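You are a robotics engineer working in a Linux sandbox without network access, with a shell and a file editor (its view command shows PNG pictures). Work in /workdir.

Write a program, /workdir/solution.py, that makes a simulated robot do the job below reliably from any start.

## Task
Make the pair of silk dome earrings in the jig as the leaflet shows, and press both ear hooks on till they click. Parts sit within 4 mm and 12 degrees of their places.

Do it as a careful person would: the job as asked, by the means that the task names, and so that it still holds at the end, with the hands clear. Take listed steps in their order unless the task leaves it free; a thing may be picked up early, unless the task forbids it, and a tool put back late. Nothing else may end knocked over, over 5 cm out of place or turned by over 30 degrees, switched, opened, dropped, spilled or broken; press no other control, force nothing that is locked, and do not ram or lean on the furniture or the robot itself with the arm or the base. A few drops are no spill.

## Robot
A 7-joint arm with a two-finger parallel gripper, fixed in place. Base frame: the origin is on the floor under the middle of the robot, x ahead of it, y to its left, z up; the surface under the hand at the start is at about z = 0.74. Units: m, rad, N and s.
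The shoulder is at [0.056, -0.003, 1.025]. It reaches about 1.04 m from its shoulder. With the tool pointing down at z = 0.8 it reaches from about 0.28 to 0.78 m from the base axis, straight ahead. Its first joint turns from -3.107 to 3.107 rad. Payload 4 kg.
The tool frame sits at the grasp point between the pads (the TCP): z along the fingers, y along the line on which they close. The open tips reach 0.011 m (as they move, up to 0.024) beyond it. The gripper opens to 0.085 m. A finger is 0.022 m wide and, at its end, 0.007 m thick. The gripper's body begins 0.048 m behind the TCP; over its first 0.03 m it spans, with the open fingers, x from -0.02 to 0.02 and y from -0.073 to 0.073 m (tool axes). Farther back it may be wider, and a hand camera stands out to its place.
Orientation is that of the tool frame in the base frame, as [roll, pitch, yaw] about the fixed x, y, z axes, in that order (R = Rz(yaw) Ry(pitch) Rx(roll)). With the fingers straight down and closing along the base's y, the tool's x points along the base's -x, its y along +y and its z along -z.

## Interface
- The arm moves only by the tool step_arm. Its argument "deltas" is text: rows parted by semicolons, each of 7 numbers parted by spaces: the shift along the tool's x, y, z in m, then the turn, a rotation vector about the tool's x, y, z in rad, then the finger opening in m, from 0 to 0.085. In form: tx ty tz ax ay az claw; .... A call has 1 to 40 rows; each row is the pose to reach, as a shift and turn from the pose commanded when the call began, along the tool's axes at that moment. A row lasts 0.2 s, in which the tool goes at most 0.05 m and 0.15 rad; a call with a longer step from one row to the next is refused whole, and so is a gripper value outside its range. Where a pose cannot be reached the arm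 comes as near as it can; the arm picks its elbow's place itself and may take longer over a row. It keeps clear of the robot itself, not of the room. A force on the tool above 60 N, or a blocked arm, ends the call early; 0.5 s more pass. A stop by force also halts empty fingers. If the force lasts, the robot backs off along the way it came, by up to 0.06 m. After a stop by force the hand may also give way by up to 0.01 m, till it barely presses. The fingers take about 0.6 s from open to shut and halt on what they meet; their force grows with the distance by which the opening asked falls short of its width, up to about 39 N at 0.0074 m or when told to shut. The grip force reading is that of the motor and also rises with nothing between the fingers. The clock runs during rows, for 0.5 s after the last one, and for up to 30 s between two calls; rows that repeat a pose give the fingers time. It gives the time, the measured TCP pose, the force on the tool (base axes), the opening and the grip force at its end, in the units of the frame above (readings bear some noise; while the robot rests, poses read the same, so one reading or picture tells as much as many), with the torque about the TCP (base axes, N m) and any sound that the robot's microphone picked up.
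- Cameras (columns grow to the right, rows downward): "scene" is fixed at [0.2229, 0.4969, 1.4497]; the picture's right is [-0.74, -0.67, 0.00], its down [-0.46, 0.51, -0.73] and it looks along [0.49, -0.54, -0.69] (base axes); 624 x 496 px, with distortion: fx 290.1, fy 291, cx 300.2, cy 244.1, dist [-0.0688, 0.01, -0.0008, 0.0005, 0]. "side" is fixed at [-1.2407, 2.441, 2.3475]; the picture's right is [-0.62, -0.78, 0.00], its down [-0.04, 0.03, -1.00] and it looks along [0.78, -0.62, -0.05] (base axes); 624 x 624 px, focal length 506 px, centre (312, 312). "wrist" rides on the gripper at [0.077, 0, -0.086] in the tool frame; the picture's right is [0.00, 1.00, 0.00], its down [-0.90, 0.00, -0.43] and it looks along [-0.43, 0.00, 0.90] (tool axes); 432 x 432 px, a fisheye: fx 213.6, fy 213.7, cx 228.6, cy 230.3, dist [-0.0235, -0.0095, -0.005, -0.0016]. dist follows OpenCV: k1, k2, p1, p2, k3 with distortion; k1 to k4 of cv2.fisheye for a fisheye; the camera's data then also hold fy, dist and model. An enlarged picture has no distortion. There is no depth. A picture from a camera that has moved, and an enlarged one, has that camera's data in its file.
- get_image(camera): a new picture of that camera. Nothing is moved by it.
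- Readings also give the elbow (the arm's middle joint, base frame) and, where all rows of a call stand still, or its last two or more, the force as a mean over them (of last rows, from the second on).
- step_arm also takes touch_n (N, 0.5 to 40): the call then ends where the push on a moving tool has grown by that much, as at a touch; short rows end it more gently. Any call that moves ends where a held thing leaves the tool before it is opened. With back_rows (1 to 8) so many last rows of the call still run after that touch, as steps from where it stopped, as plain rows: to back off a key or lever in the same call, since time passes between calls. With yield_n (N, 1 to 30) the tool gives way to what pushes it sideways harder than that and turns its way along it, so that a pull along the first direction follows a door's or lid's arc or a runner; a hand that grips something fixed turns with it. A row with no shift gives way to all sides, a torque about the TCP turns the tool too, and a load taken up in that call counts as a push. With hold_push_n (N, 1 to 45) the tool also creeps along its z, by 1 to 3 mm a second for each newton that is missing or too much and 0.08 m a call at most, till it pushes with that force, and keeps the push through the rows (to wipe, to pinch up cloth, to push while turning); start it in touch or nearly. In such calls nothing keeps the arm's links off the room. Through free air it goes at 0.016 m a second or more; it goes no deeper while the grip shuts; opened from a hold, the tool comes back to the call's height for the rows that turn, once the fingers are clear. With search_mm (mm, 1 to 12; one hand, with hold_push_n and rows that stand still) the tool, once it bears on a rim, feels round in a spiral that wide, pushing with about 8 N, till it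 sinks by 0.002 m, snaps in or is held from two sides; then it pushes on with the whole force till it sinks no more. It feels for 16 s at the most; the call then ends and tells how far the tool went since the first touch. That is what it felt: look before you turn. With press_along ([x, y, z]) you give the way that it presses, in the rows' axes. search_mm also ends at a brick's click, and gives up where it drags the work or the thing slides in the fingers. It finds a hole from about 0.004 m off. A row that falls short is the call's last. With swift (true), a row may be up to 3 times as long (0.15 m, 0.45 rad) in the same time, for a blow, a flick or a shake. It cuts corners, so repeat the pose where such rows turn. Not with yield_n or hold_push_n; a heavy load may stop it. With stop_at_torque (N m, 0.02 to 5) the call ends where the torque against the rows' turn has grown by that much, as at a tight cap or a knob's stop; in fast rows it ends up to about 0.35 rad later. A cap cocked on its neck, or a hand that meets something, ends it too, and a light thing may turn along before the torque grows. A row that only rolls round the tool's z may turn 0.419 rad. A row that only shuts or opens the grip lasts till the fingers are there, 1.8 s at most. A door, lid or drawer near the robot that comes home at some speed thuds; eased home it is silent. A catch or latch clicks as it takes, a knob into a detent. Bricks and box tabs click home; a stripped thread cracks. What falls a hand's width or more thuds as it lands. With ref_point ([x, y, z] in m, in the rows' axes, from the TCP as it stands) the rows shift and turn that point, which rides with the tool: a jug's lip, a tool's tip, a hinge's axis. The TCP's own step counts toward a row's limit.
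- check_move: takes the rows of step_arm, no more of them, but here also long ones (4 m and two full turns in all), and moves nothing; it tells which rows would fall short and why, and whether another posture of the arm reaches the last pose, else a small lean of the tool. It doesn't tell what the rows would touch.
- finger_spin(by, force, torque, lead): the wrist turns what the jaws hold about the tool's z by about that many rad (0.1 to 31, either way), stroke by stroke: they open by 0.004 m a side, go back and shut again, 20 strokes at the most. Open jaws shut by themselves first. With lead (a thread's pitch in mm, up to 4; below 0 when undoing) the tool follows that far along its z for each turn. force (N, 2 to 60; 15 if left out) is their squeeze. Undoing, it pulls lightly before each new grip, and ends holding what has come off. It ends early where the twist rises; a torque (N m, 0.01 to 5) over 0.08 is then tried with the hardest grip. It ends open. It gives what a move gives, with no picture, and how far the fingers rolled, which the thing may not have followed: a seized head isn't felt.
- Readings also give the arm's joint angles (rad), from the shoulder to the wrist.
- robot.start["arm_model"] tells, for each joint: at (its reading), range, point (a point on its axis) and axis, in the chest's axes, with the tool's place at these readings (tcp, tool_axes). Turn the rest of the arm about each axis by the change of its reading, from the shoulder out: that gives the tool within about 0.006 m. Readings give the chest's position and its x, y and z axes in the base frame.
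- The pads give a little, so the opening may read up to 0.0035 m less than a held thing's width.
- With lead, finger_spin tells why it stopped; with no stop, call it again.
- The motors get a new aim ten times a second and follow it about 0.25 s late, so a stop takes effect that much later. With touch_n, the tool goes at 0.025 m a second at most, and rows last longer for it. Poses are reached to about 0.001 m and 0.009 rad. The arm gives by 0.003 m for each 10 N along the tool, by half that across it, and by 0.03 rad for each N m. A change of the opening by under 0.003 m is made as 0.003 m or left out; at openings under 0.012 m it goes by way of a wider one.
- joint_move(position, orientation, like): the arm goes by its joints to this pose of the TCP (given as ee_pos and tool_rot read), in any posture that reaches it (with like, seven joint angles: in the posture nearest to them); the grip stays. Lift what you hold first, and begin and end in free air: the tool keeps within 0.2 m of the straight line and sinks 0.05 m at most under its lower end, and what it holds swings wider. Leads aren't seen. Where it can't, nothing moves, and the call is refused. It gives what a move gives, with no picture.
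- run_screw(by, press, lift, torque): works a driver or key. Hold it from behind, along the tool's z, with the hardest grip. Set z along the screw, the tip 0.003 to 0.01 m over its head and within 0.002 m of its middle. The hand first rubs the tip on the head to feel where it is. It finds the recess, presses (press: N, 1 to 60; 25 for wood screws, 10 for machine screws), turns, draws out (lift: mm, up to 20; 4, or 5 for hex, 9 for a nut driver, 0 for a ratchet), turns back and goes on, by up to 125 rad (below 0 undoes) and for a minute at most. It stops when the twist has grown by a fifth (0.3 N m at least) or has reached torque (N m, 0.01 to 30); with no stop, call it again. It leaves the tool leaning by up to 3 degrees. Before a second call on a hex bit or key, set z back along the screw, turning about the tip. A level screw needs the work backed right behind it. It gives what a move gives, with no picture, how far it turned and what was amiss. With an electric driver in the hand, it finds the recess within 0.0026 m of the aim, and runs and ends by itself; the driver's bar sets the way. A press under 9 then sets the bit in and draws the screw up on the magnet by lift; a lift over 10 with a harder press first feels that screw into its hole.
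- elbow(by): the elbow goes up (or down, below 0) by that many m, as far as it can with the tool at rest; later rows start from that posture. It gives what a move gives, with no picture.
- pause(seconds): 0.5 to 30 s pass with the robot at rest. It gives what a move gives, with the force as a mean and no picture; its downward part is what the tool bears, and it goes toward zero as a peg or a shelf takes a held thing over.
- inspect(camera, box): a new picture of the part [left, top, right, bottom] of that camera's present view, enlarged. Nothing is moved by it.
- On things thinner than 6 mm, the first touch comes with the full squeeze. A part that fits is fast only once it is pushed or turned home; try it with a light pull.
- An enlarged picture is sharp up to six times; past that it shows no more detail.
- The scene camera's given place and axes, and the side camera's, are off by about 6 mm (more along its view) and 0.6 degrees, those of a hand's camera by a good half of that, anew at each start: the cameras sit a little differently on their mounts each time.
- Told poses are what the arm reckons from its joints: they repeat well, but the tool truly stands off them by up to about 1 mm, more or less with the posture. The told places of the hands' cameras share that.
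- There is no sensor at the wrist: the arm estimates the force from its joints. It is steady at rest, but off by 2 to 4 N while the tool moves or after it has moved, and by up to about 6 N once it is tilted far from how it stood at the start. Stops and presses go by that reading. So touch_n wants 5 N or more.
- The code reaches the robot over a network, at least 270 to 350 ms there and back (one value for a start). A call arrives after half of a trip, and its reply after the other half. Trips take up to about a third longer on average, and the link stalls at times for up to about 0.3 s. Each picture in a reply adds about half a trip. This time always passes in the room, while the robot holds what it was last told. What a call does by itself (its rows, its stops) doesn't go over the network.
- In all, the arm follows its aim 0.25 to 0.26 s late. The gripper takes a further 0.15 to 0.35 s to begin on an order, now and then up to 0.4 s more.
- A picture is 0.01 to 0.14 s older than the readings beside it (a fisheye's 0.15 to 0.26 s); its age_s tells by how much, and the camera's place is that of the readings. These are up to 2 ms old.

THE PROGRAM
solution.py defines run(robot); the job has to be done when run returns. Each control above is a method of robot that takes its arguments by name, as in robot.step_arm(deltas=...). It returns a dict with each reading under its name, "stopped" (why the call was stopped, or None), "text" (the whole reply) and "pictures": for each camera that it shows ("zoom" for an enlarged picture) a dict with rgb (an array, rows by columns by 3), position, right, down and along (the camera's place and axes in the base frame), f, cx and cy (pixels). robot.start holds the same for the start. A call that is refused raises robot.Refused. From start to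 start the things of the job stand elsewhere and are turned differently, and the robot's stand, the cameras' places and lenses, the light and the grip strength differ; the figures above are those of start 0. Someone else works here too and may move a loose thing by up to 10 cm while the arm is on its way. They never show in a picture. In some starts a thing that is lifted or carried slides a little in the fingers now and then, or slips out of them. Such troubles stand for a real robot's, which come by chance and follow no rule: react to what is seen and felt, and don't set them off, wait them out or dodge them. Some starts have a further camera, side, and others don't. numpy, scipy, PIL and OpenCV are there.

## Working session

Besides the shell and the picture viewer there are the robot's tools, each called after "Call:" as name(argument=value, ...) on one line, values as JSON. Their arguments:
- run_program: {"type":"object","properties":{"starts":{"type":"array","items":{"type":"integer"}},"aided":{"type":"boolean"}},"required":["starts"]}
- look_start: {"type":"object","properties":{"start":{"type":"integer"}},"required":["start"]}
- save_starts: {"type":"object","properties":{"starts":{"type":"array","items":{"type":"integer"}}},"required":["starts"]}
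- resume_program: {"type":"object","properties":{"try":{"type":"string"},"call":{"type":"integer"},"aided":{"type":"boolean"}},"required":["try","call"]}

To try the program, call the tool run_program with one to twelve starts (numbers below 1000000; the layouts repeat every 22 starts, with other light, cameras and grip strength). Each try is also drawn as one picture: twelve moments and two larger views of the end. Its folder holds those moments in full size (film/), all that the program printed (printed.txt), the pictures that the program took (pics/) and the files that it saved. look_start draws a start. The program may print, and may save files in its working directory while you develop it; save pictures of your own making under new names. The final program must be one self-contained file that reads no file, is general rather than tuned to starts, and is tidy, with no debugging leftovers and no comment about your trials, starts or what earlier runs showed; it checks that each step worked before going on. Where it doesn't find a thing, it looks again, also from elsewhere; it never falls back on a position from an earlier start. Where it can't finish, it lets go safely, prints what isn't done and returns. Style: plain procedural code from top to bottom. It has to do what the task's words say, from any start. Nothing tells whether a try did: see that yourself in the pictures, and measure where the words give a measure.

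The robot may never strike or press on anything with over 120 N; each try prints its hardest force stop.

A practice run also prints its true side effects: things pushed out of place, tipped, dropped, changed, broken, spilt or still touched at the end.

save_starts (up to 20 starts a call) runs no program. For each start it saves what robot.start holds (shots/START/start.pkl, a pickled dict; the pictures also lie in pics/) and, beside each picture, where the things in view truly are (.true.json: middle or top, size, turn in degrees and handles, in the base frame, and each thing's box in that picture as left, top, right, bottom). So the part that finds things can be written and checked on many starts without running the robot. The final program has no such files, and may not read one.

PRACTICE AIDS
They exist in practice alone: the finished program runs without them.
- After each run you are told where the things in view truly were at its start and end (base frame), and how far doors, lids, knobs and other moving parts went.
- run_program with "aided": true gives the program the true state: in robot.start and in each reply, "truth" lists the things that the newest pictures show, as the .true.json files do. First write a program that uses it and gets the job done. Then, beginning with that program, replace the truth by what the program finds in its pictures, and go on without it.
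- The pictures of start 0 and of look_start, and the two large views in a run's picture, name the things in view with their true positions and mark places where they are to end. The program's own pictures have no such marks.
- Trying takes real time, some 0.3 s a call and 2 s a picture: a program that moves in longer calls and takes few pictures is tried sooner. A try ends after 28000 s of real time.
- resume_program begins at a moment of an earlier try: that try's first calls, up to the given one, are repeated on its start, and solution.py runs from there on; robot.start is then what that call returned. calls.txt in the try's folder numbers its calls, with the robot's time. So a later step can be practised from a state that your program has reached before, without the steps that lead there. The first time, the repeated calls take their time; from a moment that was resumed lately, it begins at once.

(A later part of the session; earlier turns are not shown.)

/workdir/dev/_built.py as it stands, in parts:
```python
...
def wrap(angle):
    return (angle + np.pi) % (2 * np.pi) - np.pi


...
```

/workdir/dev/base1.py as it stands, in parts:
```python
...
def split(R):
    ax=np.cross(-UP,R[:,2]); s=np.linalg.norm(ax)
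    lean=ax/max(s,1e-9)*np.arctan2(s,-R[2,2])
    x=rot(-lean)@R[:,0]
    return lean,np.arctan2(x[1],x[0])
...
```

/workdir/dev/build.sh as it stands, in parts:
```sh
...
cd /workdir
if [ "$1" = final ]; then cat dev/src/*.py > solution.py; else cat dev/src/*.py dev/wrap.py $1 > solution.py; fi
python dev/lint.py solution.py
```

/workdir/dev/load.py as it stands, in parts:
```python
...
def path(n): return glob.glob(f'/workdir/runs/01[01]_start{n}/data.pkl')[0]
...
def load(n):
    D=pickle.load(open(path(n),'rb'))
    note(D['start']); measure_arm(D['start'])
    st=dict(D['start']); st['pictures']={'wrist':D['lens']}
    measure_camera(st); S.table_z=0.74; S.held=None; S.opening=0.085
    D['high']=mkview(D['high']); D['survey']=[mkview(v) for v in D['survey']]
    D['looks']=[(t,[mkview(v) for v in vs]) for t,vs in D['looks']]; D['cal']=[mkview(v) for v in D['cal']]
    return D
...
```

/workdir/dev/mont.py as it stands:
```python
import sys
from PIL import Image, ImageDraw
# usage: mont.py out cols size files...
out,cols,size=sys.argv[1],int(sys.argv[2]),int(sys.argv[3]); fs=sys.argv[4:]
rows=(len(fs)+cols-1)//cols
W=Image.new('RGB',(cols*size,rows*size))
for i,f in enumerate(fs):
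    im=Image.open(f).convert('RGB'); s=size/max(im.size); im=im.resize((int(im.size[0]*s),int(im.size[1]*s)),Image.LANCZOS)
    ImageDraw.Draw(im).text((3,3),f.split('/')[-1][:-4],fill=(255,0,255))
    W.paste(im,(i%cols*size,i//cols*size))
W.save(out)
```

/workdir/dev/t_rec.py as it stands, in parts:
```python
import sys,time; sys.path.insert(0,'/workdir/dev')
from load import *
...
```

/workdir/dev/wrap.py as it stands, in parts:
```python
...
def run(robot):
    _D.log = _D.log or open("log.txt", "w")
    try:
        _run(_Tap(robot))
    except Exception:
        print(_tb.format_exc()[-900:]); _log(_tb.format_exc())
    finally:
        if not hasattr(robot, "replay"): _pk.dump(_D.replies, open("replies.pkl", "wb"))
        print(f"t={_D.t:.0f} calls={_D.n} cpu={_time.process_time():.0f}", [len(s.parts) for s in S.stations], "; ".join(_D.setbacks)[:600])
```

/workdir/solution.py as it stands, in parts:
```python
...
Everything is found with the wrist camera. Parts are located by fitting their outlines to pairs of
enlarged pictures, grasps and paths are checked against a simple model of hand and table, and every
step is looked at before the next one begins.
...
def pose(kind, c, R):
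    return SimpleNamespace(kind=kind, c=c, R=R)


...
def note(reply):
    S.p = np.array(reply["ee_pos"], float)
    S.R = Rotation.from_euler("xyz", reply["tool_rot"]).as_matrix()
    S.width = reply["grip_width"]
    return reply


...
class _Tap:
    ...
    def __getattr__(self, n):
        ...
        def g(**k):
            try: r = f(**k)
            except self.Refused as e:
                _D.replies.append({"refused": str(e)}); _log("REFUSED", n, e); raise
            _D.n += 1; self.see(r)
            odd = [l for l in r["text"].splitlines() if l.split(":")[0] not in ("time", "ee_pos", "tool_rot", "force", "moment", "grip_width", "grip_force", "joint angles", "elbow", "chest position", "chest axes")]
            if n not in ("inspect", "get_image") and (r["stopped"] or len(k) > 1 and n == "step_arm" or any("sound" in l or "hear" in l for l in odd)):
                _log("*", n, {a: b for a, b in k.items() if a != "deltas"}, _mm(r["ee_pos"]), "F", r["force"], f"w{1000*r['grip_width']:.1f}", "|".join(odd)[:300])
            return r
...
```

View /workdir/runs/012_start1/film.png

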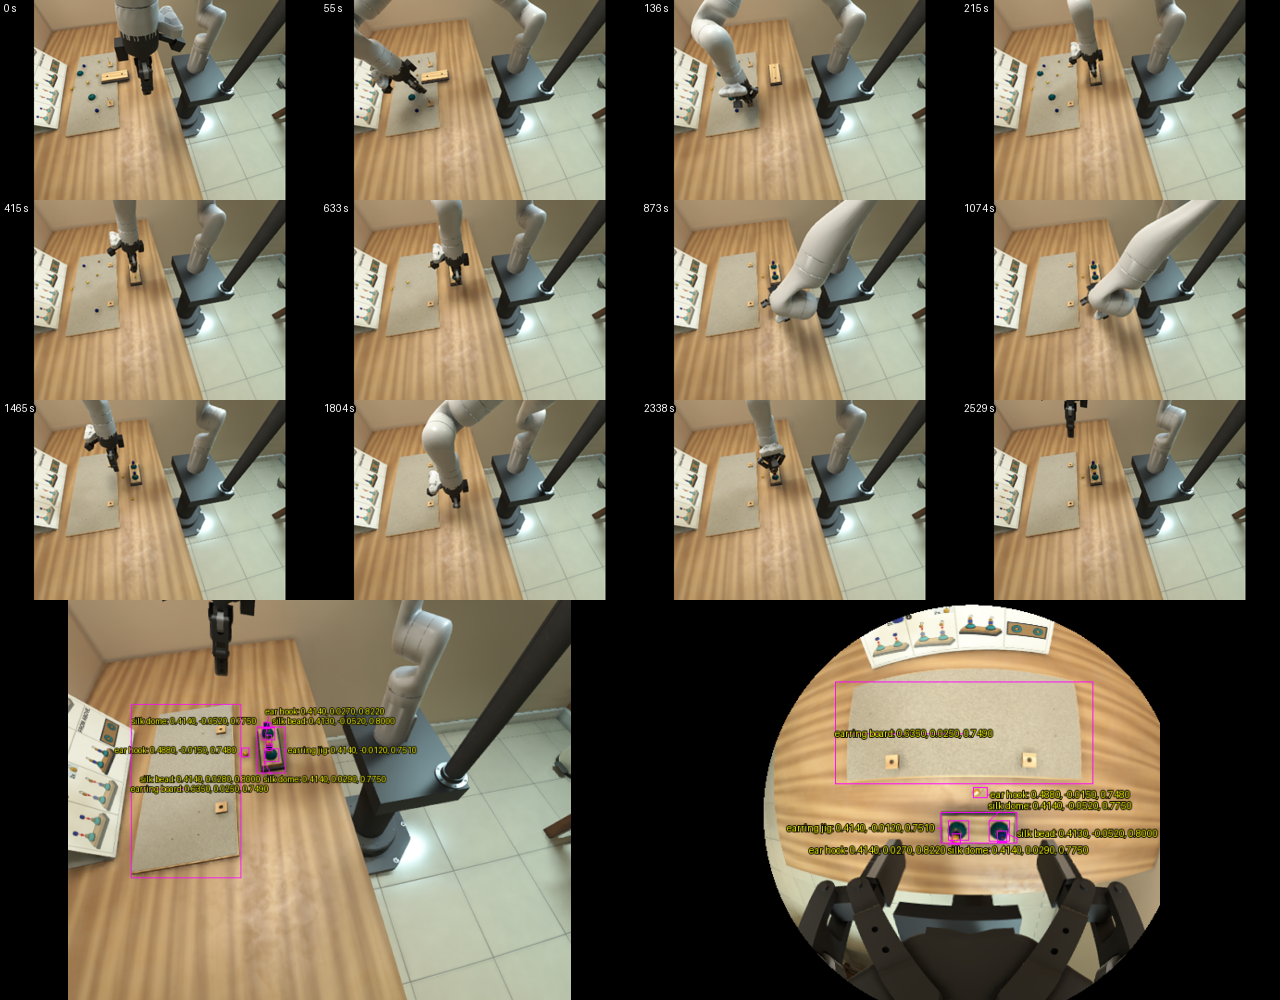

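```bash
cd /workdir && ls -la --time-style=full-iso runs/012_start*/{log.txt,film.png,solution.py} | cut -c25-; cat > dev/lg.sh <<'E'
#!/bin/bash
# usage: lg.sh run from to [pattern]
awk -v a=$2 -v b=$3 '{n=substr($0,2,4)+0; if(n>=a&&n<=b) print}' /workdir/runs/$1/log.txt | sed -E "s/joints allow a turn about the tool's z of: \[[^]]*\]\|?//; s/; the commanded pose.*(got|one)//; s/mean force: \[[^]]*\]\|?//; s/the force on the tool changed by as much as was asked/TOUCH/; s/^\[ *([0-9]+) +[0-9.]+\] +/\1 /; s/^(.*)(look_at|plan_grasp|take_hold)\((.{0,30}).*\) ->/\1\2 ->/" | grep -vE "=> (find|sight_seat) -> [a-zT]|^[0-9]+ (take_hold|sight_seat|let_go|find)\(" | grep -E "${4:-.}" | cut -c1-${W:-190}
E
chmod +x dev/lg.sh; dev/lg.sh 012_start1 221 500 | grep -v look_in_hand
```

```text
 1208458 1970-01-01 00:00:00.000000000 +0000 runs/012_start1/film.png
   94968 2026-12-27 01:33:48.918030041 +0000 runs/012_start1/log.txt
   77885 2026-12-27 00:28:34.597651508 +0000 runs/012_start1/solution.py
 1259949 1970-01-01 00:00:00.000000000 +0000 runs/012_start2/film.png
   96239 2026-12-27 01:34:35.933602928 +0000 runs/012_start2/log.txt
   77885 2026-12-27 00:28:34.972946627 +0000 runs/012_start2/solution.py
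 1184418 1970-01-01 00:00:00.000000000 +0000 runs/012_start4/film.png
   79886 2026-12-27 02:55:51.893836029 +0000 runs/012_start4/log.txt
   77885 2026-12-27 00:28:34.137583252 +0000 runs/012_start4/solution.py
222 * step_arm {'touch_n': 6} (412.9,-51.8,789.2) F [-0.1, -0.4, 4.2] w30.8 
224 review(st0[1])
231 seen_on_pin([2], st0[1], dome) -> dome(413.1,-51.0,765.3) tilt1.6 ax153 x39 m0.91 err(-1.2,0.1,0.5) Ttilt2 Tyaw-142.0  
231 => review -> None dome(413.1,-51.0,765.3) tilt1.6 ax153 x39 m0.91 err(-1.2,0.1,0.5) Ttilt2 Tyaw-142.0 rise 0.0 
231 fetch(dome, st1[1])
235 look_at -> dome(724.1,-75.5,751.5) tilt0.3 ax-48 x3 m0.76 err(-0.9,0.4,0.6) Ttilt0 Tyaw9.0 table 0.7404 clutter 0 
235 plan_grasp -> grasp p(724.2,-75.6,775.5) lean0 side-18 held(-0.0,0.0,24.0) slant0 cost-0.44  
240 * step_arm {'touch_n': 6} (724.7,-75.6,775.6) F [-0.5, -1.6, 0.5] w45.2 
241 => take_hold -> None (-0.2,-0.0,24.1) slant0.1 m0.00 w30.4 room dome(724.5,-75.4,751.5) tilt0.3 ax-11 x3 err(-0.5,-0.5,-0.4) Ttilt2 Tyaw9.0 
243 put_on(st1[1])
250 measure_pin(st1[1], [2]) -> True pin(413.0,28.9,752.3) tilt0.1 ax0 x18 m0.94 err(-0.9,0.9,0.3) Ttilt0 Tyaw-88.0 
260 * step_arm {'touch_n': 6} (414.0,28.3,789.4) F [0.8, -1.4, 0.8] w30.4 stopped in row 32: TOUCH
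262 review(st1[1])
269 seen_on_pin([2], st1[1], dome) -> dome(412.9,28.2,765.4) tilt2.9 ax54 x0 m0.92 err(-0.8,0.6,0.6) Ttilt3 Tyaw33.0  
269 => review -> None dome(412.9,28.2,765.4) tilt2.9 ax54 x0 m0.92 err(-0.8,0.6,0.6) Ttilt3 Tyaw33.0 rise 0.1 
269 fetch(spacer, st0[2])
278 look_at -> spacer(620.0,-154.1,751.0) tilt0.0 ax0 x0 m0.85 err(-1.0,0.9,0.0) Ttilt0 Tyaw-7.0 table 0.7400 clutter 1 
278 plan_grasp -> grasp p(620.0,-154.1,776.4) lean0 side0 held(0.0,0.0,25.4) slant0 cost-0.34  
283 * step_arm {'touch_n': 6} (620.7,-155.0,776.1) F [0.2, -1.3, 1.9] w22.2 
284 => take_hold -> None (-0.2,0.0,25.3) slant0.1 m0.00 w14.0 room spacer(620.3,-154.9,751.0) tilt0.1 ax90 x0 err(-0.7,0.1,0.0) Ttilt0 Tyaw-7.0 
286 put_on(st0[2])
292 measure_pin(st0[2], [2]) -> True pin(412.7,-50.7,751.8) tilt0.1 ax-59 x18 m0.94 err(-1.3,0.2,-0.2) Ttilt0 Tyaw176.0 
296 * step_arm {'touch_n': 6} (413.6,-51.6,810.6) F [-0.3, -1.8, 3.0] w14.0 
298 review(st0[2])
305 seen_on_pin([2], st0[2], spacer) -> spacer(412.7,-50.9,785.4) tilt0.7 ax112 x-59 m0.57 err(-0.3,0.2,0.4) Ttilt1 Tyaw-13.0  
305 => review -> None spacer(412.7,-50.9,785.4) tilt0.7 ax112 x-59 m0.57 err(-0.3,0.2,0.4) Ttilt1 Tyaw-13.0 rise 0.5 
305 fetch(spacer, st1[2])
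311 look_at -> spacer(624.2,-41.4,751.0) tilt0.0 ax0 x0 m0.85 err(-0.8,0.6,-0.0) Ttilt0 Tyaw-169.0 table 0.7400 clutter 0 
311 plan_grasp -> grasp p(624.2,-41.4,776.3) lean0 side0 held(0.0,0.0,25.4) slant0 cost-0.46  
316 * step_arm {'touch_n': 6} (624.4,-42.1,776.8) F [-0.6, -0.5, 0.4] w22.6 
317 => take_hold -> None (0.0,0.0,26.1) slant0.3 m0.00 w14.0 room spacer(624.6,-42.0,751.0) tilt0.3 ax-90 x0 err(-0.4,0.0,-0.0) Ttilt0 Tyaw-169.0 
319 put_on(st1[2])
324 measure_pin(st1[2], [2]) -> True pin(413.1,28.3,752.1) tilt0.2 ax30 x18 m0.94 err(-0.8,0.4,0.1) Ttilt0 Tyaw-87.0 
328 * step_arm {'touch_n': 6} (414.2,27.9,810.8) F [0.3, -1.1, 1.1] w14.0 
330 review(st1[2])
337 seen_on_pin([2], st1[2], spacer) -> spacer(413.7,28.4,785.4) tilt0.8 ax103 x30 m0.61 err(-0.3,0.5,0.4) Ttilt2 Tyaw-166.0  
337 => review -> None spacer(413.7,28.4,785.4) tilt0.8 ax103 x30 m0.61 err(-0.3,0.5,0.4) Ttilt2 Tyaw-166.0 rise 0.3 
337 fetch(bead, st0[3])
341 look_at -> bead(614.3,186.3,750.9) tilt0.0 ax0 x0 m0.96 err(-0.7,0.3,-0.1) Ttilt0 Tyaw8.0 table 0.7399 clutter 2 
341 plan_grasp -> grasp p(614.3,186.3,776.4) lean0 side0 held(0.0,0.0,25.5) slant0 cost-0.47  
346 * step_arm {'touch_n': 6} (614.1,186.3,776.5) F [0.6, 0.2, 1.1] w26.1 
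347 => take_hold -> None (0.2,-0.0,25.8) slant0.0 m0.00 w16.0 room bead(614.4,186.1,750.9) tilt0.4 ax90 x0 err(-0.6,-0.8,-1.1) Ttilt1 Tyaw9.0 
349 put_on(st0[3])
354 measure_pin(st0[3], [2]) -> True pin(412.8,-50.9,752.1) tilt0.2 ax-61 x18 m0.94 err(-1.2,1.0,0.1) Ttilt0 Tyaw176.0 
362 * step_arm {'touch_n': 6} (413.3,-51.6,818.0) F [-0.5, -0.3, 4.1] w15.2 
364 review(st0[3])
370 seen_on_pin([2], st0[3], bead) -> bead(412.5,-50.9,793.1) tilt2.3 ax54 x-61 m0.84 err(-1.3,0.3,0.1) Ttilt2 Tyaw24.0  
370 => review -> None bead(412.5,-50.9,793.1) tilt2.3 ax54 x-61 m0.84 err(-1.3,0.3,0.1) Ttilt2 Tyaw24.0 rise -0.0 
370 fetch(bead, st1[3])
374 look_at -> bead(708.1,-133.4,750.7) tilt0.0 ax0 x0 m0.90 err(-0.9,0.6,-0.3) Ttilt0 Tyaw-42.0 table 0.7397 clutter 0 
374 plan_grasp -> grasp p(708.1,-133.4,776.2) lean0 side0 held(0.0,0.0,25.5) slant0 cost-0.48  
379 * step_arm {'touch_n': 6} (707.7,-134.0,775.9) F [0.8, -1.3, 0.8] w25.7 
380 => take_hold -> None (0.5,-0.0,25.3) slant0.1 m0.00 w16.0 room bead(708.3,-134.0,750.7) tilt0.0 ax90 x0 err(-0.7,-0.0,-0.3) Ttilt0 Tyaw-41.0 
382 put_on(st1[3])
387 measure_pin(st1[3], [2]) -> True pin(413.4,28.8,752.4) tilt0.2 ax-75 x18 m0.94 err(-0.6,0.7,0.4) Ttilt0 Tyaw-88.0 
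391 * step_arm {'touch_n': 6} (412.4,28.2,818.2) F [-0.5, -1.1, 1.6] w16.0 
393 review(st1[3])
399 seen_on_pin([2], st1[3], bead) -> bead(412.8,28.7,793.1) tilt3.6 ax49 x-75 m0.91 err(-0.9,0.0,0.1) Ttilt2 Tyaw-42.0  
399 => review -> None bead(412.8,28.7,793.1) tilt3.6 ax49 x-75 m0.91 err(-0.9,0.0,0.1) Ttilt2 Tyaw-42.0 rise -0.3 
399 fetch(hook, st0[4])
405 look_at -> hook(672.4,-4.2,756.8) tilt89.6 ax74 x163 m0.88 err(-0.8,0.1,-0.7) Ttilt90 Tyaw163.0 table 0.7395 clutter 0 
405 plan_grasp -> grasp p(675.5,6.2,778.0) lean33 side74 held(2.3,0.0,23.8) slant57 cost1.77  
410 * step_arm {'touch_n': 6} (676.3,5.9,778.4) F [-0.5, 0.7, 1.3] w22.2 
411 => take_hold -> None (2.0,-0.0,24.1) slant57.4 m0.00 w12.9 room hook(673.3,-4.8,757.0) tilt89.6 ax73 x163 err(0.1,0.4,-1.4) Ttilt90 Tyaw164.0 
413 put_on(st0[4])
419 measure_pin(st0[4], [2]) -> True pin(412.0,-50.9,751.7) tilt0.8 ax-26 x18 m0.94 err(-1.5,0.9,-0.3) Ttilt0 Tyaw176.0 
425 * step_arm {'touch_n': 6} (417.6,-71.8,822.9) F [1.1, -0.3, 2.4] w12.9 
427 review(st0[4])
433 seen_on_pin([2], st0[4], hook) -> None  
433 seen_on_pin([2], st0[4], bead) -> bead(412.7,-51.9,792.8) tilt3.3 ax174 x-26 m0.56 err(-0.7,0.2,-0.3) Ttilt3 Tyaw-35.0  
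433 => review -> None bead(412.7,-51.9,792.8) tilt3.3 ax174 x-26 m0.56 err(-0.7,0.2,-0.3) Ttilt3 Tyaw-35.0 rise 0.1 
433 fetch(hook, st0[4])
441 look_at -> hook(768.3,20.5,745.2) tilt72.3 ax179 x-91 m0.81 err(-0.6,0.2,-0.4) Ttilt72 Tyaw-90.0 table 0.7389 clutter 0 
441 plan_grasp -> None  
441 plan_grasp -> grasp p(764.0,20.5,767.5) lean12 side-1 held(-0.6,0.0,22.7) slant-60 cost1.31  
446 * step_arm {'touch_n': 6} (764.1,21.2,766.9) F [1.4, -1.7, 0.6] w21.5 
447 => take_hold -> None (-0.6,-0.0,22.4) slant-60.0 m0.00 w13.7 room hook(768.4,21.1,745.2) tilt72.3 ax179 x-91 err(-1.5,-0.1,-1.4) Ttilt73 Tyaw-91.0 
449 lay_out()
449 set_down((443.5,147.3,738.9), M)
452 * step_arm {'touch_n': 6} (444.3,145.4,766.4) F [-1.7, -1.2, 1.8] w13.7 stopped in row 10: TOUCH
454 => set_down -> hook(445.3,141.7,745.0) tilt78.3 ax110 x-158 err(1.1,-0.5,2.2) Ttilt90 Tyaw-160.0  
458 look_at -> hook(443.5,142.2,745.7) tilt89.6 ax110 x-160 m0.95 err(-0.7,0.4,-0.7) Ttilt90 Tyaw-160.0 table 0.7395 clutter 0 
458 plan_grasp -> grasp p(439.8,152.4,767.0) lean33 side110 held(2.3,-0.0,23.8) slant57 cost1.90  
463 * step_arm {'touch_n': 6} (440.0,151.7,766.8) F [-1.4, -0.5, 0.6] w21.8 
464 => take_hold -> None (2.5,0.0,23.4) slant56.8 m0.00 w12.9 room hook(443.6,141.8,746.0) tilt89.6 ax110 x-160 err(-0.6,-0.0,-0.5) Ttilt90 Tyaw-160.0 
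466 put_on(st0[4])
466 !! put_on: Setback there is no way to put the hook on
466 back_off()
467 lay_out()
467 set_down((443.5,147.3,739.5), M)
469 * step_arm {'touch_n': 6} (442.3,151.0,767.1) F [-0.9, -1.2, 2.1] w12.9 stopped in row 10: TOUCH
471 => set_down -> hook(446.2,140.8,746.5) tilt90.9 ax110 x-160 err(-0.1,-0.1,-0.3) Ttilt90 Tyaw-160.0  
472 survey()
484 => survey -> None hook(446.2,140.8,746.5) gold(487.0,-4.5,758.5) 
484 review(st0[4])
488 seen_on_pin([2], st0[4], hook) -> None  
488 seen_on_pin([2], st0[4], bead) -> bead(412.2,-51.4,793.1) tilt0.7 ax-55 x-26 m0.88 err(-0.7,0.6,0.1) Ttilt3 Tyaw-35.0  
488 => review -> None bead(412.2,-51.4,793.1) tilt0.7 ax-55 x-26 m0.88 err(-0.7,0.6,0.1) Ttilt3 Tyaw-35.0 rise 0.4 
488 fetch(hook, st0[4])
492 look_at -> hook(445.5,141.2,746.0) tilt89.1 ax110 x-160 m0.93 err(-0.8,0.4,-0.3) Ttilt90 Tyaw-160.0 table 0.7398 clutter 0 
492 plan_grasp -> grasp p(441.0,153.7,766.7) lean39 side110 held(2.8,0.0,24.5) slant50 cost1.94  
497 * step_arm {'touch_n': 6} (441.2,153.1,767.1) F [-1.1, -0.8, 0.7] w22.2 
498 => take_hold -> None (3.3,-0.0,24.6) slant50.2 m0.00 w12.9 room hook(445.5,141.1,746.1) tilt89.1 ax110 x-161 err(-0.7,0.3,-0.2) Ttilt90 Tyaw-160.0 
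500 put_on(st0[4])
500 !! put_on: Setback there is no way to put the hook on
500 back_off()
```

```bash
cd /workdir && dev/lg.sh 012_start1 411 427 ; echo ...; grep -n "press_home" runs/012_start1/log.txt | head; grep -n "heard" runs/012_start*/log.txt | cut -c1-60,200-400 | head -20
```

```text
411 => take_hold -> None (2.0,-0.0,24.1) slant57.4 m0.00 w12.9 room hook(673.3,-4.8,757.0) tilt89.6 ax73 x163 err(0.1,0.4,-1.4) Ttilt90 Tyaw164.0 
412 look_in_hand() -> 0.0014 (0.6,0.3,24.0) slant58.5 m0.71 w12.9 room hook(672.8,-5.7,757.9) tilt90.7 ax73 x163 err(-0.2,-0.4,-1.0) Ttilt90 Tyaw164.0 
413 put_on(st0[4])
419 measure_pin(st0[4], [2]) -> True pin(412.0,-50.9,751.7) tilt0.8 ax-26 x18 m0.94 err(-1.5,0.9,-0.3) Ttilt0 Tyaw176.0 
420 look_in_hand() -> 0.0001 (0.7,0.4,24.1) slant58.5 m0.72 w12.9 room hook(344.2,-47.4,813.7) tilt58.7 ax73 x149 err(-0.4,0.1,-1.3) Ttilt58 Tyaw148.0 
424 look_in_hand() -> 0.0004 (1.1,0.3,24.2) slant57.0 m0.75 w12.9 room hook(412.7,-51.4,823.5) tilt2.2 ax-51 x166 err(-1.4,0.5,-1.0) Ttilt1 Tyaw168.0 
425 * step_arm {'touch_n': 6} (417.6,-71.8,822.9) F [1.1, -0.3, 2.4] w12.9 
427 review(st0[4])
...
724:[1134 1970.5] press_home(st1[5])
734:[1155 2008.0] press_home(st1[5])
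744:[1176 2042.2] press_home(st1[5])
754:[1198 2077.8] press_home(st1[5])
764:[1220 2113.3] press_home(st1[5])
774:[1242 2148.6] press_home(st1[5])
784:[1263 2182.6] press_home(st1[5])
794:[1284 2216.5] press_home(st1[5])
804:[1306 2252.0] press_home(st1[5])
814:[1328 2286.7] press_home(st1[5])
runs/012_start1/log.txt:103:[ 185  303.3]   * step_arm {} (6ard: thud
runs/012_start1/log.txt:729:[1144 1993.5]   * step_arm {'tou
runs/012_start4/log.txt:192:[ 338  546.0]   * step_arm {} (3: thud|stops so far: 1, the hardest at 62 N
runs/012_start4/log.txt:198:[ 345  558.0]     * step_arm {} ard: thud|stops so far: 1, the hardest at 62 N
```

```bash
cd /workdir && dev/lg.sh 012_start4 0 60 "jig|calib"; dev/lg.sh 012_start4 300 365
```

```text
15 calibrate()
41 => calibrate -> None [-2.6  0.5 -2.5  1.7 -4.8  3. ] table 0.7398 cpu4.9
41 ready_jig()
41 locate_jig()
45 => locate_jig -> None jig(490.7,43.0,749.4) tilt0.4 ax-127 x59 m0.60 err(0.6,-0.0,-1.1) Ttilt0 Tyaw-121.0 
51 => take_hold -> None (-0.4,0.0,20.3) slant-0.3 m0.00 w63.8 room jig(491.0,42.6,749.4) tilt0.4 ax-115 x59 err(-0.0,0.5,-1.1) Ttilt0 Tyaw-121.0 
56 => set_down -> jig(396.9,35.3,738.3) tilt0.2 ax-53 x90 err(-0.1,0.2,-1.2) Ttilt0 Tyaw-90.0  
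56 locate_jig()
60 => locate_jig -> None jig(397.6,34.6,738.9) tilt0.4 ax-37 x90 m0.59 err(0.7,-0.4,-0.6) Ttilt0 Tyaw-90.0 
300 * step_arm {'touch_n': 6} (399.0,74.8,810.6) F [-0.7, 1.3, 5.0] w13.7 
302 review(st1[2])
309 seen_on_pin([2], st1[2], spacer) -> spacer(398.0,74.0,784.4) tilt0.8 ax164 x177 m0.59 err(0.9,-0.9,-0.6) Ttilt0 Tyaw-142.0  
309 => review -> None spacer(398.0,74.0,784.4) tilt0.8 ax164 x177 m0.59 err(0.9,-0.9,-0.6) Ttilt0 Tyaw-142.0 rise 0.1 
309 fetch(bead, st0[3])
313 look_at -> bead(611.6,-128.0,751.8) tilt15.9 ax67 x7 m0.97 err(0.4,-0.2,-0.5) Ttilt16 Tyaw109.0 table 0.7402 clutter 0 
313 plan_grasp -> grasp p(612.5,-126.0,777.0) lean1 side67 held(-1.8,0.0,25.3) slant15 cost0.22  
318 * step_arm {'touch_n': 6} (612.4,-125.7,777.4) F [-2.8, 2.2, 2.0] w25.1 
319 => take_hold -> None (-1.8,-0.0,25.0) slant15.3 m0.00 w16.7 room bead(611.4,-127.7,751.8) tilt15.9 ax67 x7 err(0.2,0.1,-0.5) Ttilt16 Tyaw109.0 
320 look_in_hand() -> 0.0010 (-2.8,0.0,25.0) slant15.1 m0.83 w16.7 room bead(612.0,-128.4,751.4) tilt15.5 ax67 x8 err(0.8,-0.6,-0.9) Ttilt16 Tyaw109.0 
321 put_on(st0[3])
327 measure_pin(st0[3], [2]) -> False pin(397.8,-6.2,751.7) tilt0.3 ax95 x-37 m0.94 err(86.8,-28.1,-2.3) Ttilt32 Tyaw-31.0 
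327 => sight_seat -> False  
327 !! put_on: Setback there is no way to put the bead on
327 back_off()
328 lay_out()
328 set_down((397.0,-124.8,740.2), M)
329 !! set_down: Setback the arm did not arrive
329 back_off()
330 lay_out()
330 set_down((397.0,-124.8,740.2), M)
331 !! set_down: Setback the arm did not arrive
331 back_off()
332 lay_out()
332 set_down((397.0,-124.8,740.2), M)
333 * step_arm {} (399.9,-124.0,807.2) F [-2.3, 1.2, 7.2] w15.2 stops so far: 1, the hardest at 62 N|stopped in row 2: the force on the tool passed its limit at 62 N (the readings are from a
333 !! set_down: Setback the arm did not arrive
333 review(st0[3])
338 * step_arm {} (320.4,10.4,832.8) F [-3.0, 0.3, -0.6] w15.2 heard: thud|stops so far: 1, the hardest at 62 N
339 seen_on_pin([2], st0[3], bead) -> None  
339 seen_on_pin([2], st0[3], spacer) -> None  
339 seen_on_pin([2], st0[3], dome) -> None  
339 seen_on_pin([2], st0[3], pin) -> None  
339 locate_jig()
345 * step_arm {} (469.1,0.4,1030.2) F [-1.5, 1.0, -1.1] w85.1 heard: thud|stops so far: 1, the hardest at 62 N
362 !! locate_jig: Setback the jig is not to be seen
362 back_off()
363 lay_out()
363 set_down((397.0,-124.8,740.2), M)
365 * step_arm {'touch_n': 6} (398.3,-130.4,776.4) F [-1.7, 0.1, 3.6] w85.1 stops so far: 1, the hardest at 62 N|stopped in row 4: TOUCH
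```

```bash
cd /workdir && sed -n 718,745p runs/012_start1/log.txt | sed -E "s/joints allow a turn about the tool's z of: \[[^]]*\]\|?//" | cut -c1-330; cat > dev/replay.py <<'E'
"""Replays a recorded try offline: replay(run, upto, hook) re-executes that run's solution.py (or current src) on recorded replies."""
import pickle, glob, sys, os, io
import numpy as np
from PIL import Image
np.set_printoptions(precision=3,suppress=True,linewidth=170)
class Stop(BaseException): pass
class Robot:
    replay=True
    class Refused(Exception): pass
    def __init__(self,run,upto):
        self.dir=f'/workdir/runs/{run}'; self.R=pickle.load(open(self.dir+'/replies.pkl','rb')); self.i=0; self.n=0; self.upto=upto; self.calls=[]
        self.start=self.fill(self.R[0])
    def fill(self,r):
        r=dict(r); r['pictures']={c:dict(p,rgb=np.array(Image.open(f'{self.dir}/pics/{self.n:03d}_{c}.png').convert('RGB'))) for c,p in r.get('pictures',{}).items()}
        return r
    def __getattr__(self,name):
        def g(**k):
            self.calls.append((name,k))
            if self.n>=self.upto: raise Stop()
            self.i+=1; r=self.R[self.i]
            if 'refused' in r: raise self.Refused(r['refused'])
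            self.n+=1
            return self.fill(r)
        return g
def replies(run): return [r for r in pickle.load(open(f'/workdir/runs/{run}/replies.pkl','rb')) if 'refused' not in r]
def replay(run,upto):
    """returns (globals, robot, frames) stopped just before call upto+1"""
    G={}; src=open(f'/workdir/runs/{run}/solution.py').read()
    exec(compile(src,f'/workdir/runs/{run}/solution.py','exec'),G)
    G['_D'].log=io.StringIO(); rb=Robot(run,upto); frames={}
    try: G['_run'](G['_Tap'](rb))
    except Stop as e:
        tb=e.__traceback__
        while tb: frames[tb.tb_frame.f_code.co_name]=dict(tb.tb_frame.f_locals); tb=tb.tb_next
    return G,rb,frames
E
python - <<'E'
import sys; sys.path.insert(0,'/workdir/dev')
from replay import *
R=replies('012_start4')
for n in range(319,334):
    r=R[n]; print(n,r.get('time'),r.get('ee_pos'),r.get('tool_rot'),r.get('joint angles'),r.get('force'),(r['stopped'] or '')[:60], [l for l in r['text'].splitlines() if 'short' in l or 'reach' in l][:1])
E
ls runs/012_start4/pics | grep png | sed -n 95,112p
```

```text
[1125 1955.6]   look_in_hand() -> 0.0000 (1.9,0.4,24.4) slant56.9 m0.79 w12.9 room hook(413.0,29.1,823.5) tilt0.3 ax-179 x180 err(-0.6,0.1,-0.0) Ttilt1 Tyaw-178.0 
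[1126 1958.7]   * step_arm {'touch_n': 6} (421.1,8.5,823.2) F [1.2, -0.9, 3.1] w12.9 
[1126 1958.7]   let_go(0.0456)
[1128 1962.2] review(st1[4])
[1134 1970.5]   seen_on_pin([2], st1[4], hook) -> hook(412.9,28.0,808.4) tilt0.5 ax16 x-177 m0.79 err(-1.5,-0.1,-1.1) Ttilt0 Tyaw-179.0  
[1134 1970.5] => review -> None hook(412.9,28.0,808.4) tilt0.5 ax16 x-177 m0.79 err(-1.5,-0.1,-1.1) Ttilt0 Tyaw-179.0 rise 1.3 
[1134 1970.5] press_home(st1[5])
[1134 1970.5]   plan_grasp(hook(412.9,28.0,808.4) tilt0.5 ax16 x-177 m0.79 err(-1.5,-0.1,-1.1) Ttilt0 Tyaw-179.0, [1], fn) -> grasp p(413.1,28.0,834.1) lean1 side16 held(0.0,0.0,25.8) slant-0 cost0.39  
[1134 1970.5]   take_hold(grasp p(413.1,28.0,834.1) lean1 side16 held(0.0,0.0,25.8) slant-0 cost0.39)
[1141 1984.6]     * step_arm {'touch_n': 6} (412.6,28.1,834.6) F [-0.6, -1.2, 1.9] w21.5 mean force: [-0.62, -1.26, 1.79]|
[1142 1986.5]   => take_hold -> None (0.3,0.0,26.4) slant-0.2 m0.00 w13.3 room hook(412.7,28.3,808.4) tilt0.6 ax-6 x-177 err(-1.7,-0.8,-1.1) Ttilt0 Tyaw-180.0 
[1144 1993.5]   * step_arm {'touch_n': 30} (415.6,28.7,831.9) F [-2.7, -1.0, 21.6] w12.9 heard: snap
[1145 1995.3]   let_go(0.0450)
[1147 1998.8] review(st1[5])
[1155 2008.0]   seen_on_pin([2], st1[5], hook) -> hook(412.6,28.4,807.6) tilt0.9 ax48 x-99 m0.81 err(-1.5,0.0,0.1) Ttilt0 Tyaw-98.0  
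[1155 2008.0] => review -> None hook(412.6,28.4,807.6) tilt0.9 ax48 x-99 m0.81 err(-1.5,0.0,0.1) Ttilt0 Tyaw-98.0 rise 0.5 
[1155 2008.0] press_home(st1[5])
[1155 2008.0]   plan_grasp(hook(412.6,28.4,807.6) tilt0.9 ax48 x-99 m0.81 err(-1.5,0.0,0.1) Ttilt0 Tyaw-98.0, [1], fn) -> grasp p(412.9,28.7,833.4) lean1 side93 held(0.0,-0.0,25.8) slant-0 cost0.27  
[1155 2008.0]   take_hold(grasp p(412.9,28.7,833.4) lean1 side93 held(0.0,-0.0,25.8) slant-0 cost0.27)
[1163 2021.9]     * step_arm {'touch_n': 6} (413.3,29.1,833.6) F [-0.3, -0.2, 1.3] w21.5 mean force: [-0.35, -0.53, 1.32]|
[1164 2023.8]   => take_hold -> None (-0.8,-0.0,26.2) slant0.3 m0.00 w13.3 room hook(413.2,28.1,807.6) tilt0.8 ax56 x-99 err(-0.9,-0.2,0.1) Ttilt0 Tyaw-98.0 
[1166 2028.6]   * step_arm {'touch_n': 30} (415.8,28.5,831.3) F [-2.7, -0.9, 21.2] w12.9 
[1167 2030.5]   let_go(0.0450)
[1169 2034.0] review(st1[5])
[1176 2042.2]   seen_on_pin([2], st1[5], hook) -> hook(412.6,28.3,807.3) tilt0.9 ax51 x-99 m0.79 err(-1.5,-0.0,-0.2) Ttilt0 Tyaw-99.0  
[1176 2042.2] => review -> None hook(412.6,28.3,807.3) tilt0.9 ax51 x-99 m0.79 err(-1.5,-0.0,-0.2) Ttilt0 Tyaw-99.0 rise 0.2 
[1176 2042.2] press_home(st1[5])
[1176 2042.2]   plan_grasp(hook(412.6,28.3,807.3) tilt0.9 ax51 x-99 m0.79 err(-1.5,-0.0,-0.2) Ttilt0 Tyaw-99.0, [1], fn) -> grasp p(412.8,28.6,833.1) lean1 side96 held(-0.0,0.0,25.8) slant0 cost0.29  
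1128_zoom.png
1130_zoom.png
1132_zoom.png
1134_zoom.png
1136_wrist.png
1138_zoom.png
113_zoom.png
1140_zoom.png
1142_wrist.png
1144_zoom.png
1146_zoom.png
1148_wrist.png
1150_zoom.png
1152_zoom.png
1156_wrist.png
1158_wrist.png
1160_wrist.png
1162_wrist.pngTraceback (most recent call last):
  File "<stdin>", line 3, in <module>
  File "/workdir/dev/replay.py", line 25, in replies
    def replies(run): return [r for r in pickle.load(open(f'/workdir/runs/{run}/replies.pkl','rb')) if 'refused' not in r]
                                                     ~~~~^^^^^^^^^^^^^^^^^^^^^^^^^^^^^^^^^^^^^^^^^
FileNotFoundError: [Errno 2] No such file or directory: '/workdir/runs/012_start4/replies.pkl'
```

```bash
cd /workdir && ls runs/012_start*; sed -n 318,334p runs/012_start4/calls.txt; python dev/mont.py /tmp/a.png 3 400 runs/012_start4/pics/{320,324,325,326,327}_zoom.png 2>&1 | tail -1; ls runs/012_start4/pics | grep -E "^3[23][0-9]_.*png"; ls runs/012_start4/film
```

```text
runs/012_start1:
calls.txt
film
film.png
log.txt
pics
printed.txt
solution.py

runs/012_start2:
calls.txt
film
film.png
log.txt
pics
printed.txt
solution.py

runs/012_start4:
calls.txt
film
film.png
log.txt
pics
printed.txt
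solution.py
318 513.7 s step_arm
319 516.0 s step_arm
320 516.4 s inspect
321 518.3 s step_arm
322 521.2 s step_arm
323 521.6 s inspect
324 523.4 s step_arm
325 525.5 s step_arm
326 527.2 s step_arm
327 527.5 s inspect
328 529.3 s step_arm
329 531.4 s step_arm
330 533.1 s step_arm
331 534.4 s step_arm
332 536.1 s step_arm
333 537.7 s step_arm
334 540.0 s step_arm
FileNotFoundError: [Errno 2] No such file or directory: 'runs/012_start4/pics/320_zoom.png'
323_zoom.png
327_zoom.png
331_zoom.png
334_zoom.png
337_zoom.png
338_zoom.png
00_0s.png
01_85s.png
02_223s.png
03_432s.png
04_734s.png
05_1007s.png
06_1528s.png
07_2086s.png
08_2564s.png
09_2998s.png
10_3687s.png
11_4104s.png
```

```bash
cd /workdir && python dev/mont.py /tmp/a.png 3 400 runs/012_start4/pics/{323,327,331}_zoom.png && python - <<'E'
import json
for n in (323,327,331): print(json.load(open(f'/workdir/runs/012_start4/pics/{n}_zoom.json')))
E
grep -E "^\[ 32[0-9]" runs/012_start4/log.txt | cut -c1-200
```

```text
{'position': [0.7124, -0.0494, 0.9077], 'right': [-0.024, -0.9997, 0.0013], 'down': [-0.9049, 0.0222, 0.4251], 'along': [-0.425, 0.0089, -0.9052], 'f': 606.0, 'cx': 470.5, 'cy': 289.5, 'age_s': 0.24}
{'position': [0.7352, 0.0127, 0.8835], 'right': [0.0003, -1.0, -0.006], 'down': [-0.9017, -0.0028, 0.4324], 'along': [-0.4324, 0.0053, -0.9017], 'f': 1001.3, 'cx': 193.5, 'cy': 127.0, 'age_s': 0.227}
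{'position': [0.7354, 0.0136, 0.8623], 'right': [-0.0002, -1.0, 0.0025], 'down': [-0.9029, 0.0012, 0.4297], 'along': [-0.4297, -0.0022, -0.9029], 'f': 1215.2, 'cx': 188.7, 'cy': 7.6, 'age_s': 0.242}
[ 320  516.0]   look_in_hand() -> 0.0010 (-2.8,0.0,25.0) slant15.1 m0.83 w16.7 room bead(612.0,-128.4,751.4) tilt15.5 ax67 x8 err(0.8,-0.6,-0.9) Ttilt16 Tyaw109.0 
[ 321  518.3] put_on(st0[3])
[ 321  518.3]   sight_seat(st0[3], M)
[ 327  527.2]     measure_pin(st0[3], [2]) -> False pin(397.8,-6.2,751.7) tilt0.3 ax95 x-37 m0.94 err(86.8,-28.1,-2.3) Ttilt32 Tyaw-31.0 
[ 327  527.2]   => sight_seat -> False  
[ 327  527.2] !! put_on: Setback there is no way to put the bead on
[ 327  527.2] back_off()
[ 328  529.3]   lay_out()
[ 328  529.3]     set_down((397.0,-124.8,740.2), M)
[ 329  531.4]     !! set_down: Setback the arm did not arrive
[ 329  531.4] back_off()
```

View /tmp/a.png

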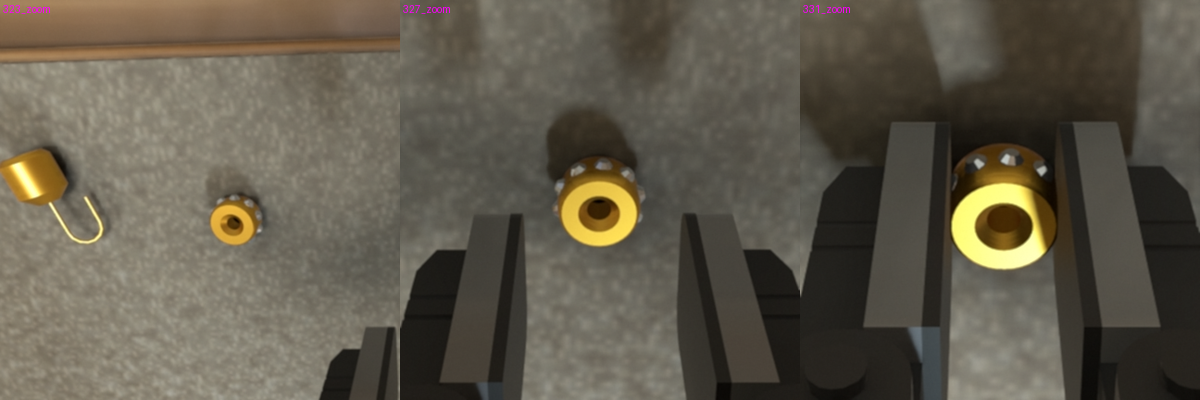

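```bash
cd /workdir && python - <<'E'
s=open('dev/replay.py').read()
s=s.replace("class Robot:","""def picmap(run):
    d=f'/workdir/runs/{run}'
    files=sorted((f for f in glob.glob(d+'/pics/*.png') if not os.path.basename(f).startswith('000')),key=lambda f:int(os.path.basename(f).split('_')[0]))
    calls=[int(l.split()[0]) for l in open(d+'/calls.txt') if l.split()[-1] in ('inspect','get_image')]
    assert len(files)>=len(calls),(len(files),len(calls))
    return dict(zip(calls,files))
class Robot:""")
s=s.replace("self.start=self.fill","self.pics=picmap(run); self.start=self.fill")
s=s.replace("Image.open(f'{self.dir}/pics/{self.n:03d}_{c}.png')","Image.open(self.pics.get(self.n) or f'{self.dir}/pics/000_{c}.png')")
open('dev/replay.py','w').write(s)
s=open('dev/wrap.py').read()
s=s.replace('if not hasattr(robot, "replay"): _pk','_pk')
open('dev/wrap.py','w').write(s)
E
cat > dev/pic.py <<'E'
"""pic.py run cols size call... (a-b = all picture calls in the range) -> /tmp/a.png"""
import sys; sys.path.insert(0,'/workdir/dev')
from replay import picmap
from PIL import Image, ImageDraw
cols,size=int(sys.argv[2]),int(sys.argv[3]); run=sys.argv[1]; ims=[]
for a in sys.argv[4:]:
    if '_' in a: run=a; continue
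    m=picmap(run); lo,hi=(a.split('-')*2)[:2] if '-' not in a else a.split('-')
    for n in m:
        if int(lo)<=n<=int(hi):
            im=Image.open(m[n]).convert('RGB').resize((size,size),Image.LANCZOS); ImageDraw.Draw(im).text((2,2),f'{run[4:]}:{n}',fill=(255,0,255)); ims.append(im)
W=Image.new('RGB',(cols*size,-(-len(ims)//cols)*size))
for i,im in enumerate(ims): W.paste(im,(i%cols*size,i//cols*size))
W.save('/tmp/a.png')
E
python dev/pic.py 012_start4 4 330 320-340; python - <<'E'
import sys,json; sys.path.insert(0,'/workdir/dev')
from replay import *
m=picmap('012_start4'); print(len(m), len(glob.glob('/workdir/runs/012_start4/pics/*.png')))
for n in m:
    if 318<n<340: print(n,json.load(open(m[n][:-3]+'json')))
E
```

```text
1141 1143
320 {'position': [0.643, -0.0546, 0.8615], 'right': [0.9221, -0.3871, -0.0], 'down': [-0.3479, -0.8286, 0.4386], 'along': [-0.1698, -0.4045, -0.8987], 'f': 1206.5, 'cx': 182.7, 'cy': -9.4, 'age_s': 0.23}
323 {'position': [0.4828, 0.0228, 0.923], 'right': [0.9242, -0.3819, 0.002], 'down': [-0.3454, -0.8335, 0.4313], 'along': [-0.1631, -0.3993, -0.9022], 'f': 906.1, 'cx': 668.9, 'cy': 206.9, 'age_s': 0.225}
327 {'position': [0.3604, 0.0744, 0.9261], 'right': [0.9205, -0.3908, -0.0033], 'down': [-0.3535, -0.836, 0.4195], 'along': [-0.1667, -0.385, -0.9077], 'f': 917.2, 'cx': -271.8, 'cy': 206.8, 'age_s': 0.24}
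335 {'position': [0.4875, 0.0271, 0.9233], 'right': [0.9256, -0.3787, 0.0044], 'down': [-0.3433, -0.8339, 0.4321], 'along': [-0.16, -0.4015, -0.9018], 'f': 680.9, 'cx': 569.6, 'cy': 206.5, 'age_s': 0.225}
339 {'position': [0.3508, 0.0813, 0.9179], 'right': [0.9273, -0.3741, -0.0113], 'down': [-0.3323, -0.8366, 0.4356], 'along': [-0.1725, -0.4002, -0.9001], 'f': 601.1, 'cx': -178.2, 'cy': 201.0, 'age_s': 0.219}
```

View /tmp/a.png

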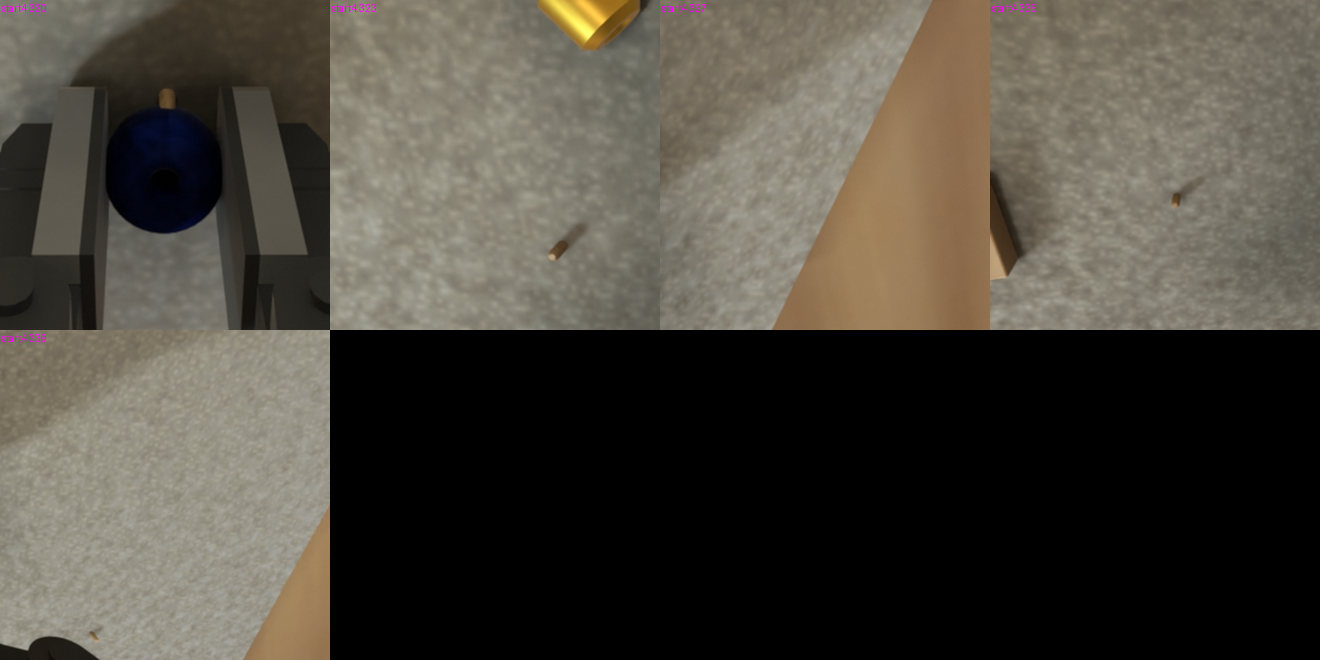

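```bash
cd /workdir && python - <<'E'
import sys,json; sys.path.insert(0,'/workdir/dev')
from replay import *
m=picmap('012_start4'); ims=[]
for n,box in ((311,(156,156,276,276)),(313,(156,156,276,276)),(317,(116,116,316,316)),(320,(86,86,346,346))):
    n=min(m,key=lambda k:abs(k-n)); print(n)
    im=np.array(Image.open(m[n]).convert('RGB').crop(box).resize((360,360),Image.LANCZOS)).astype(float)
    ims.append((255*(im/255)**0.55).astype(np.uint8))
Image.fromarray(np.hstack(ims)).save('/tmp/a.png')
E
grep -E "^\[ 31[0-9]" runs/012_start4/log.txt | cut -c1-260 | tail -4
```

```text
311
313
316
320
[ 313  503.8]   plan_grasp(bead(611.6,-128.0,751.8) tilt15.9 ax67 x7 m0.97 err(0.4,-0.2,-0.5) Ttilt16 Tyaw109.0, [9], fn) -> grasp p(612.5,-126.0,777.0) lean1 side67 held(-1.8,0.0,25.3) slant15 cost0.22  
[ 313  503.8]   take_hold(grasp p(612.5,-126.0,777.0) lean1 side67 held(-1.8,0.0,25.3) slant15 cost0.22)
[ 318  513.7]     * step_arm {'touch_n': 6} (612.4,-125.7,777.4) F [-2.8, 2.2, 2.0] w25.1 mean force: [-2.74, 2.18, 1.92]|joints allow a turn about the tool's z of: [5.061, -2.269]
[ 319  516.0]   => take_hold -> None (-1.8,-0.0,25.0) slant15.3 m0.00 w16.7 room bead(611.4,-127.7,751.8) tilt15.9 ax67 x7 err(0.2,0.1,-0.5) Ttilt16 Tyaw109.0 
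```

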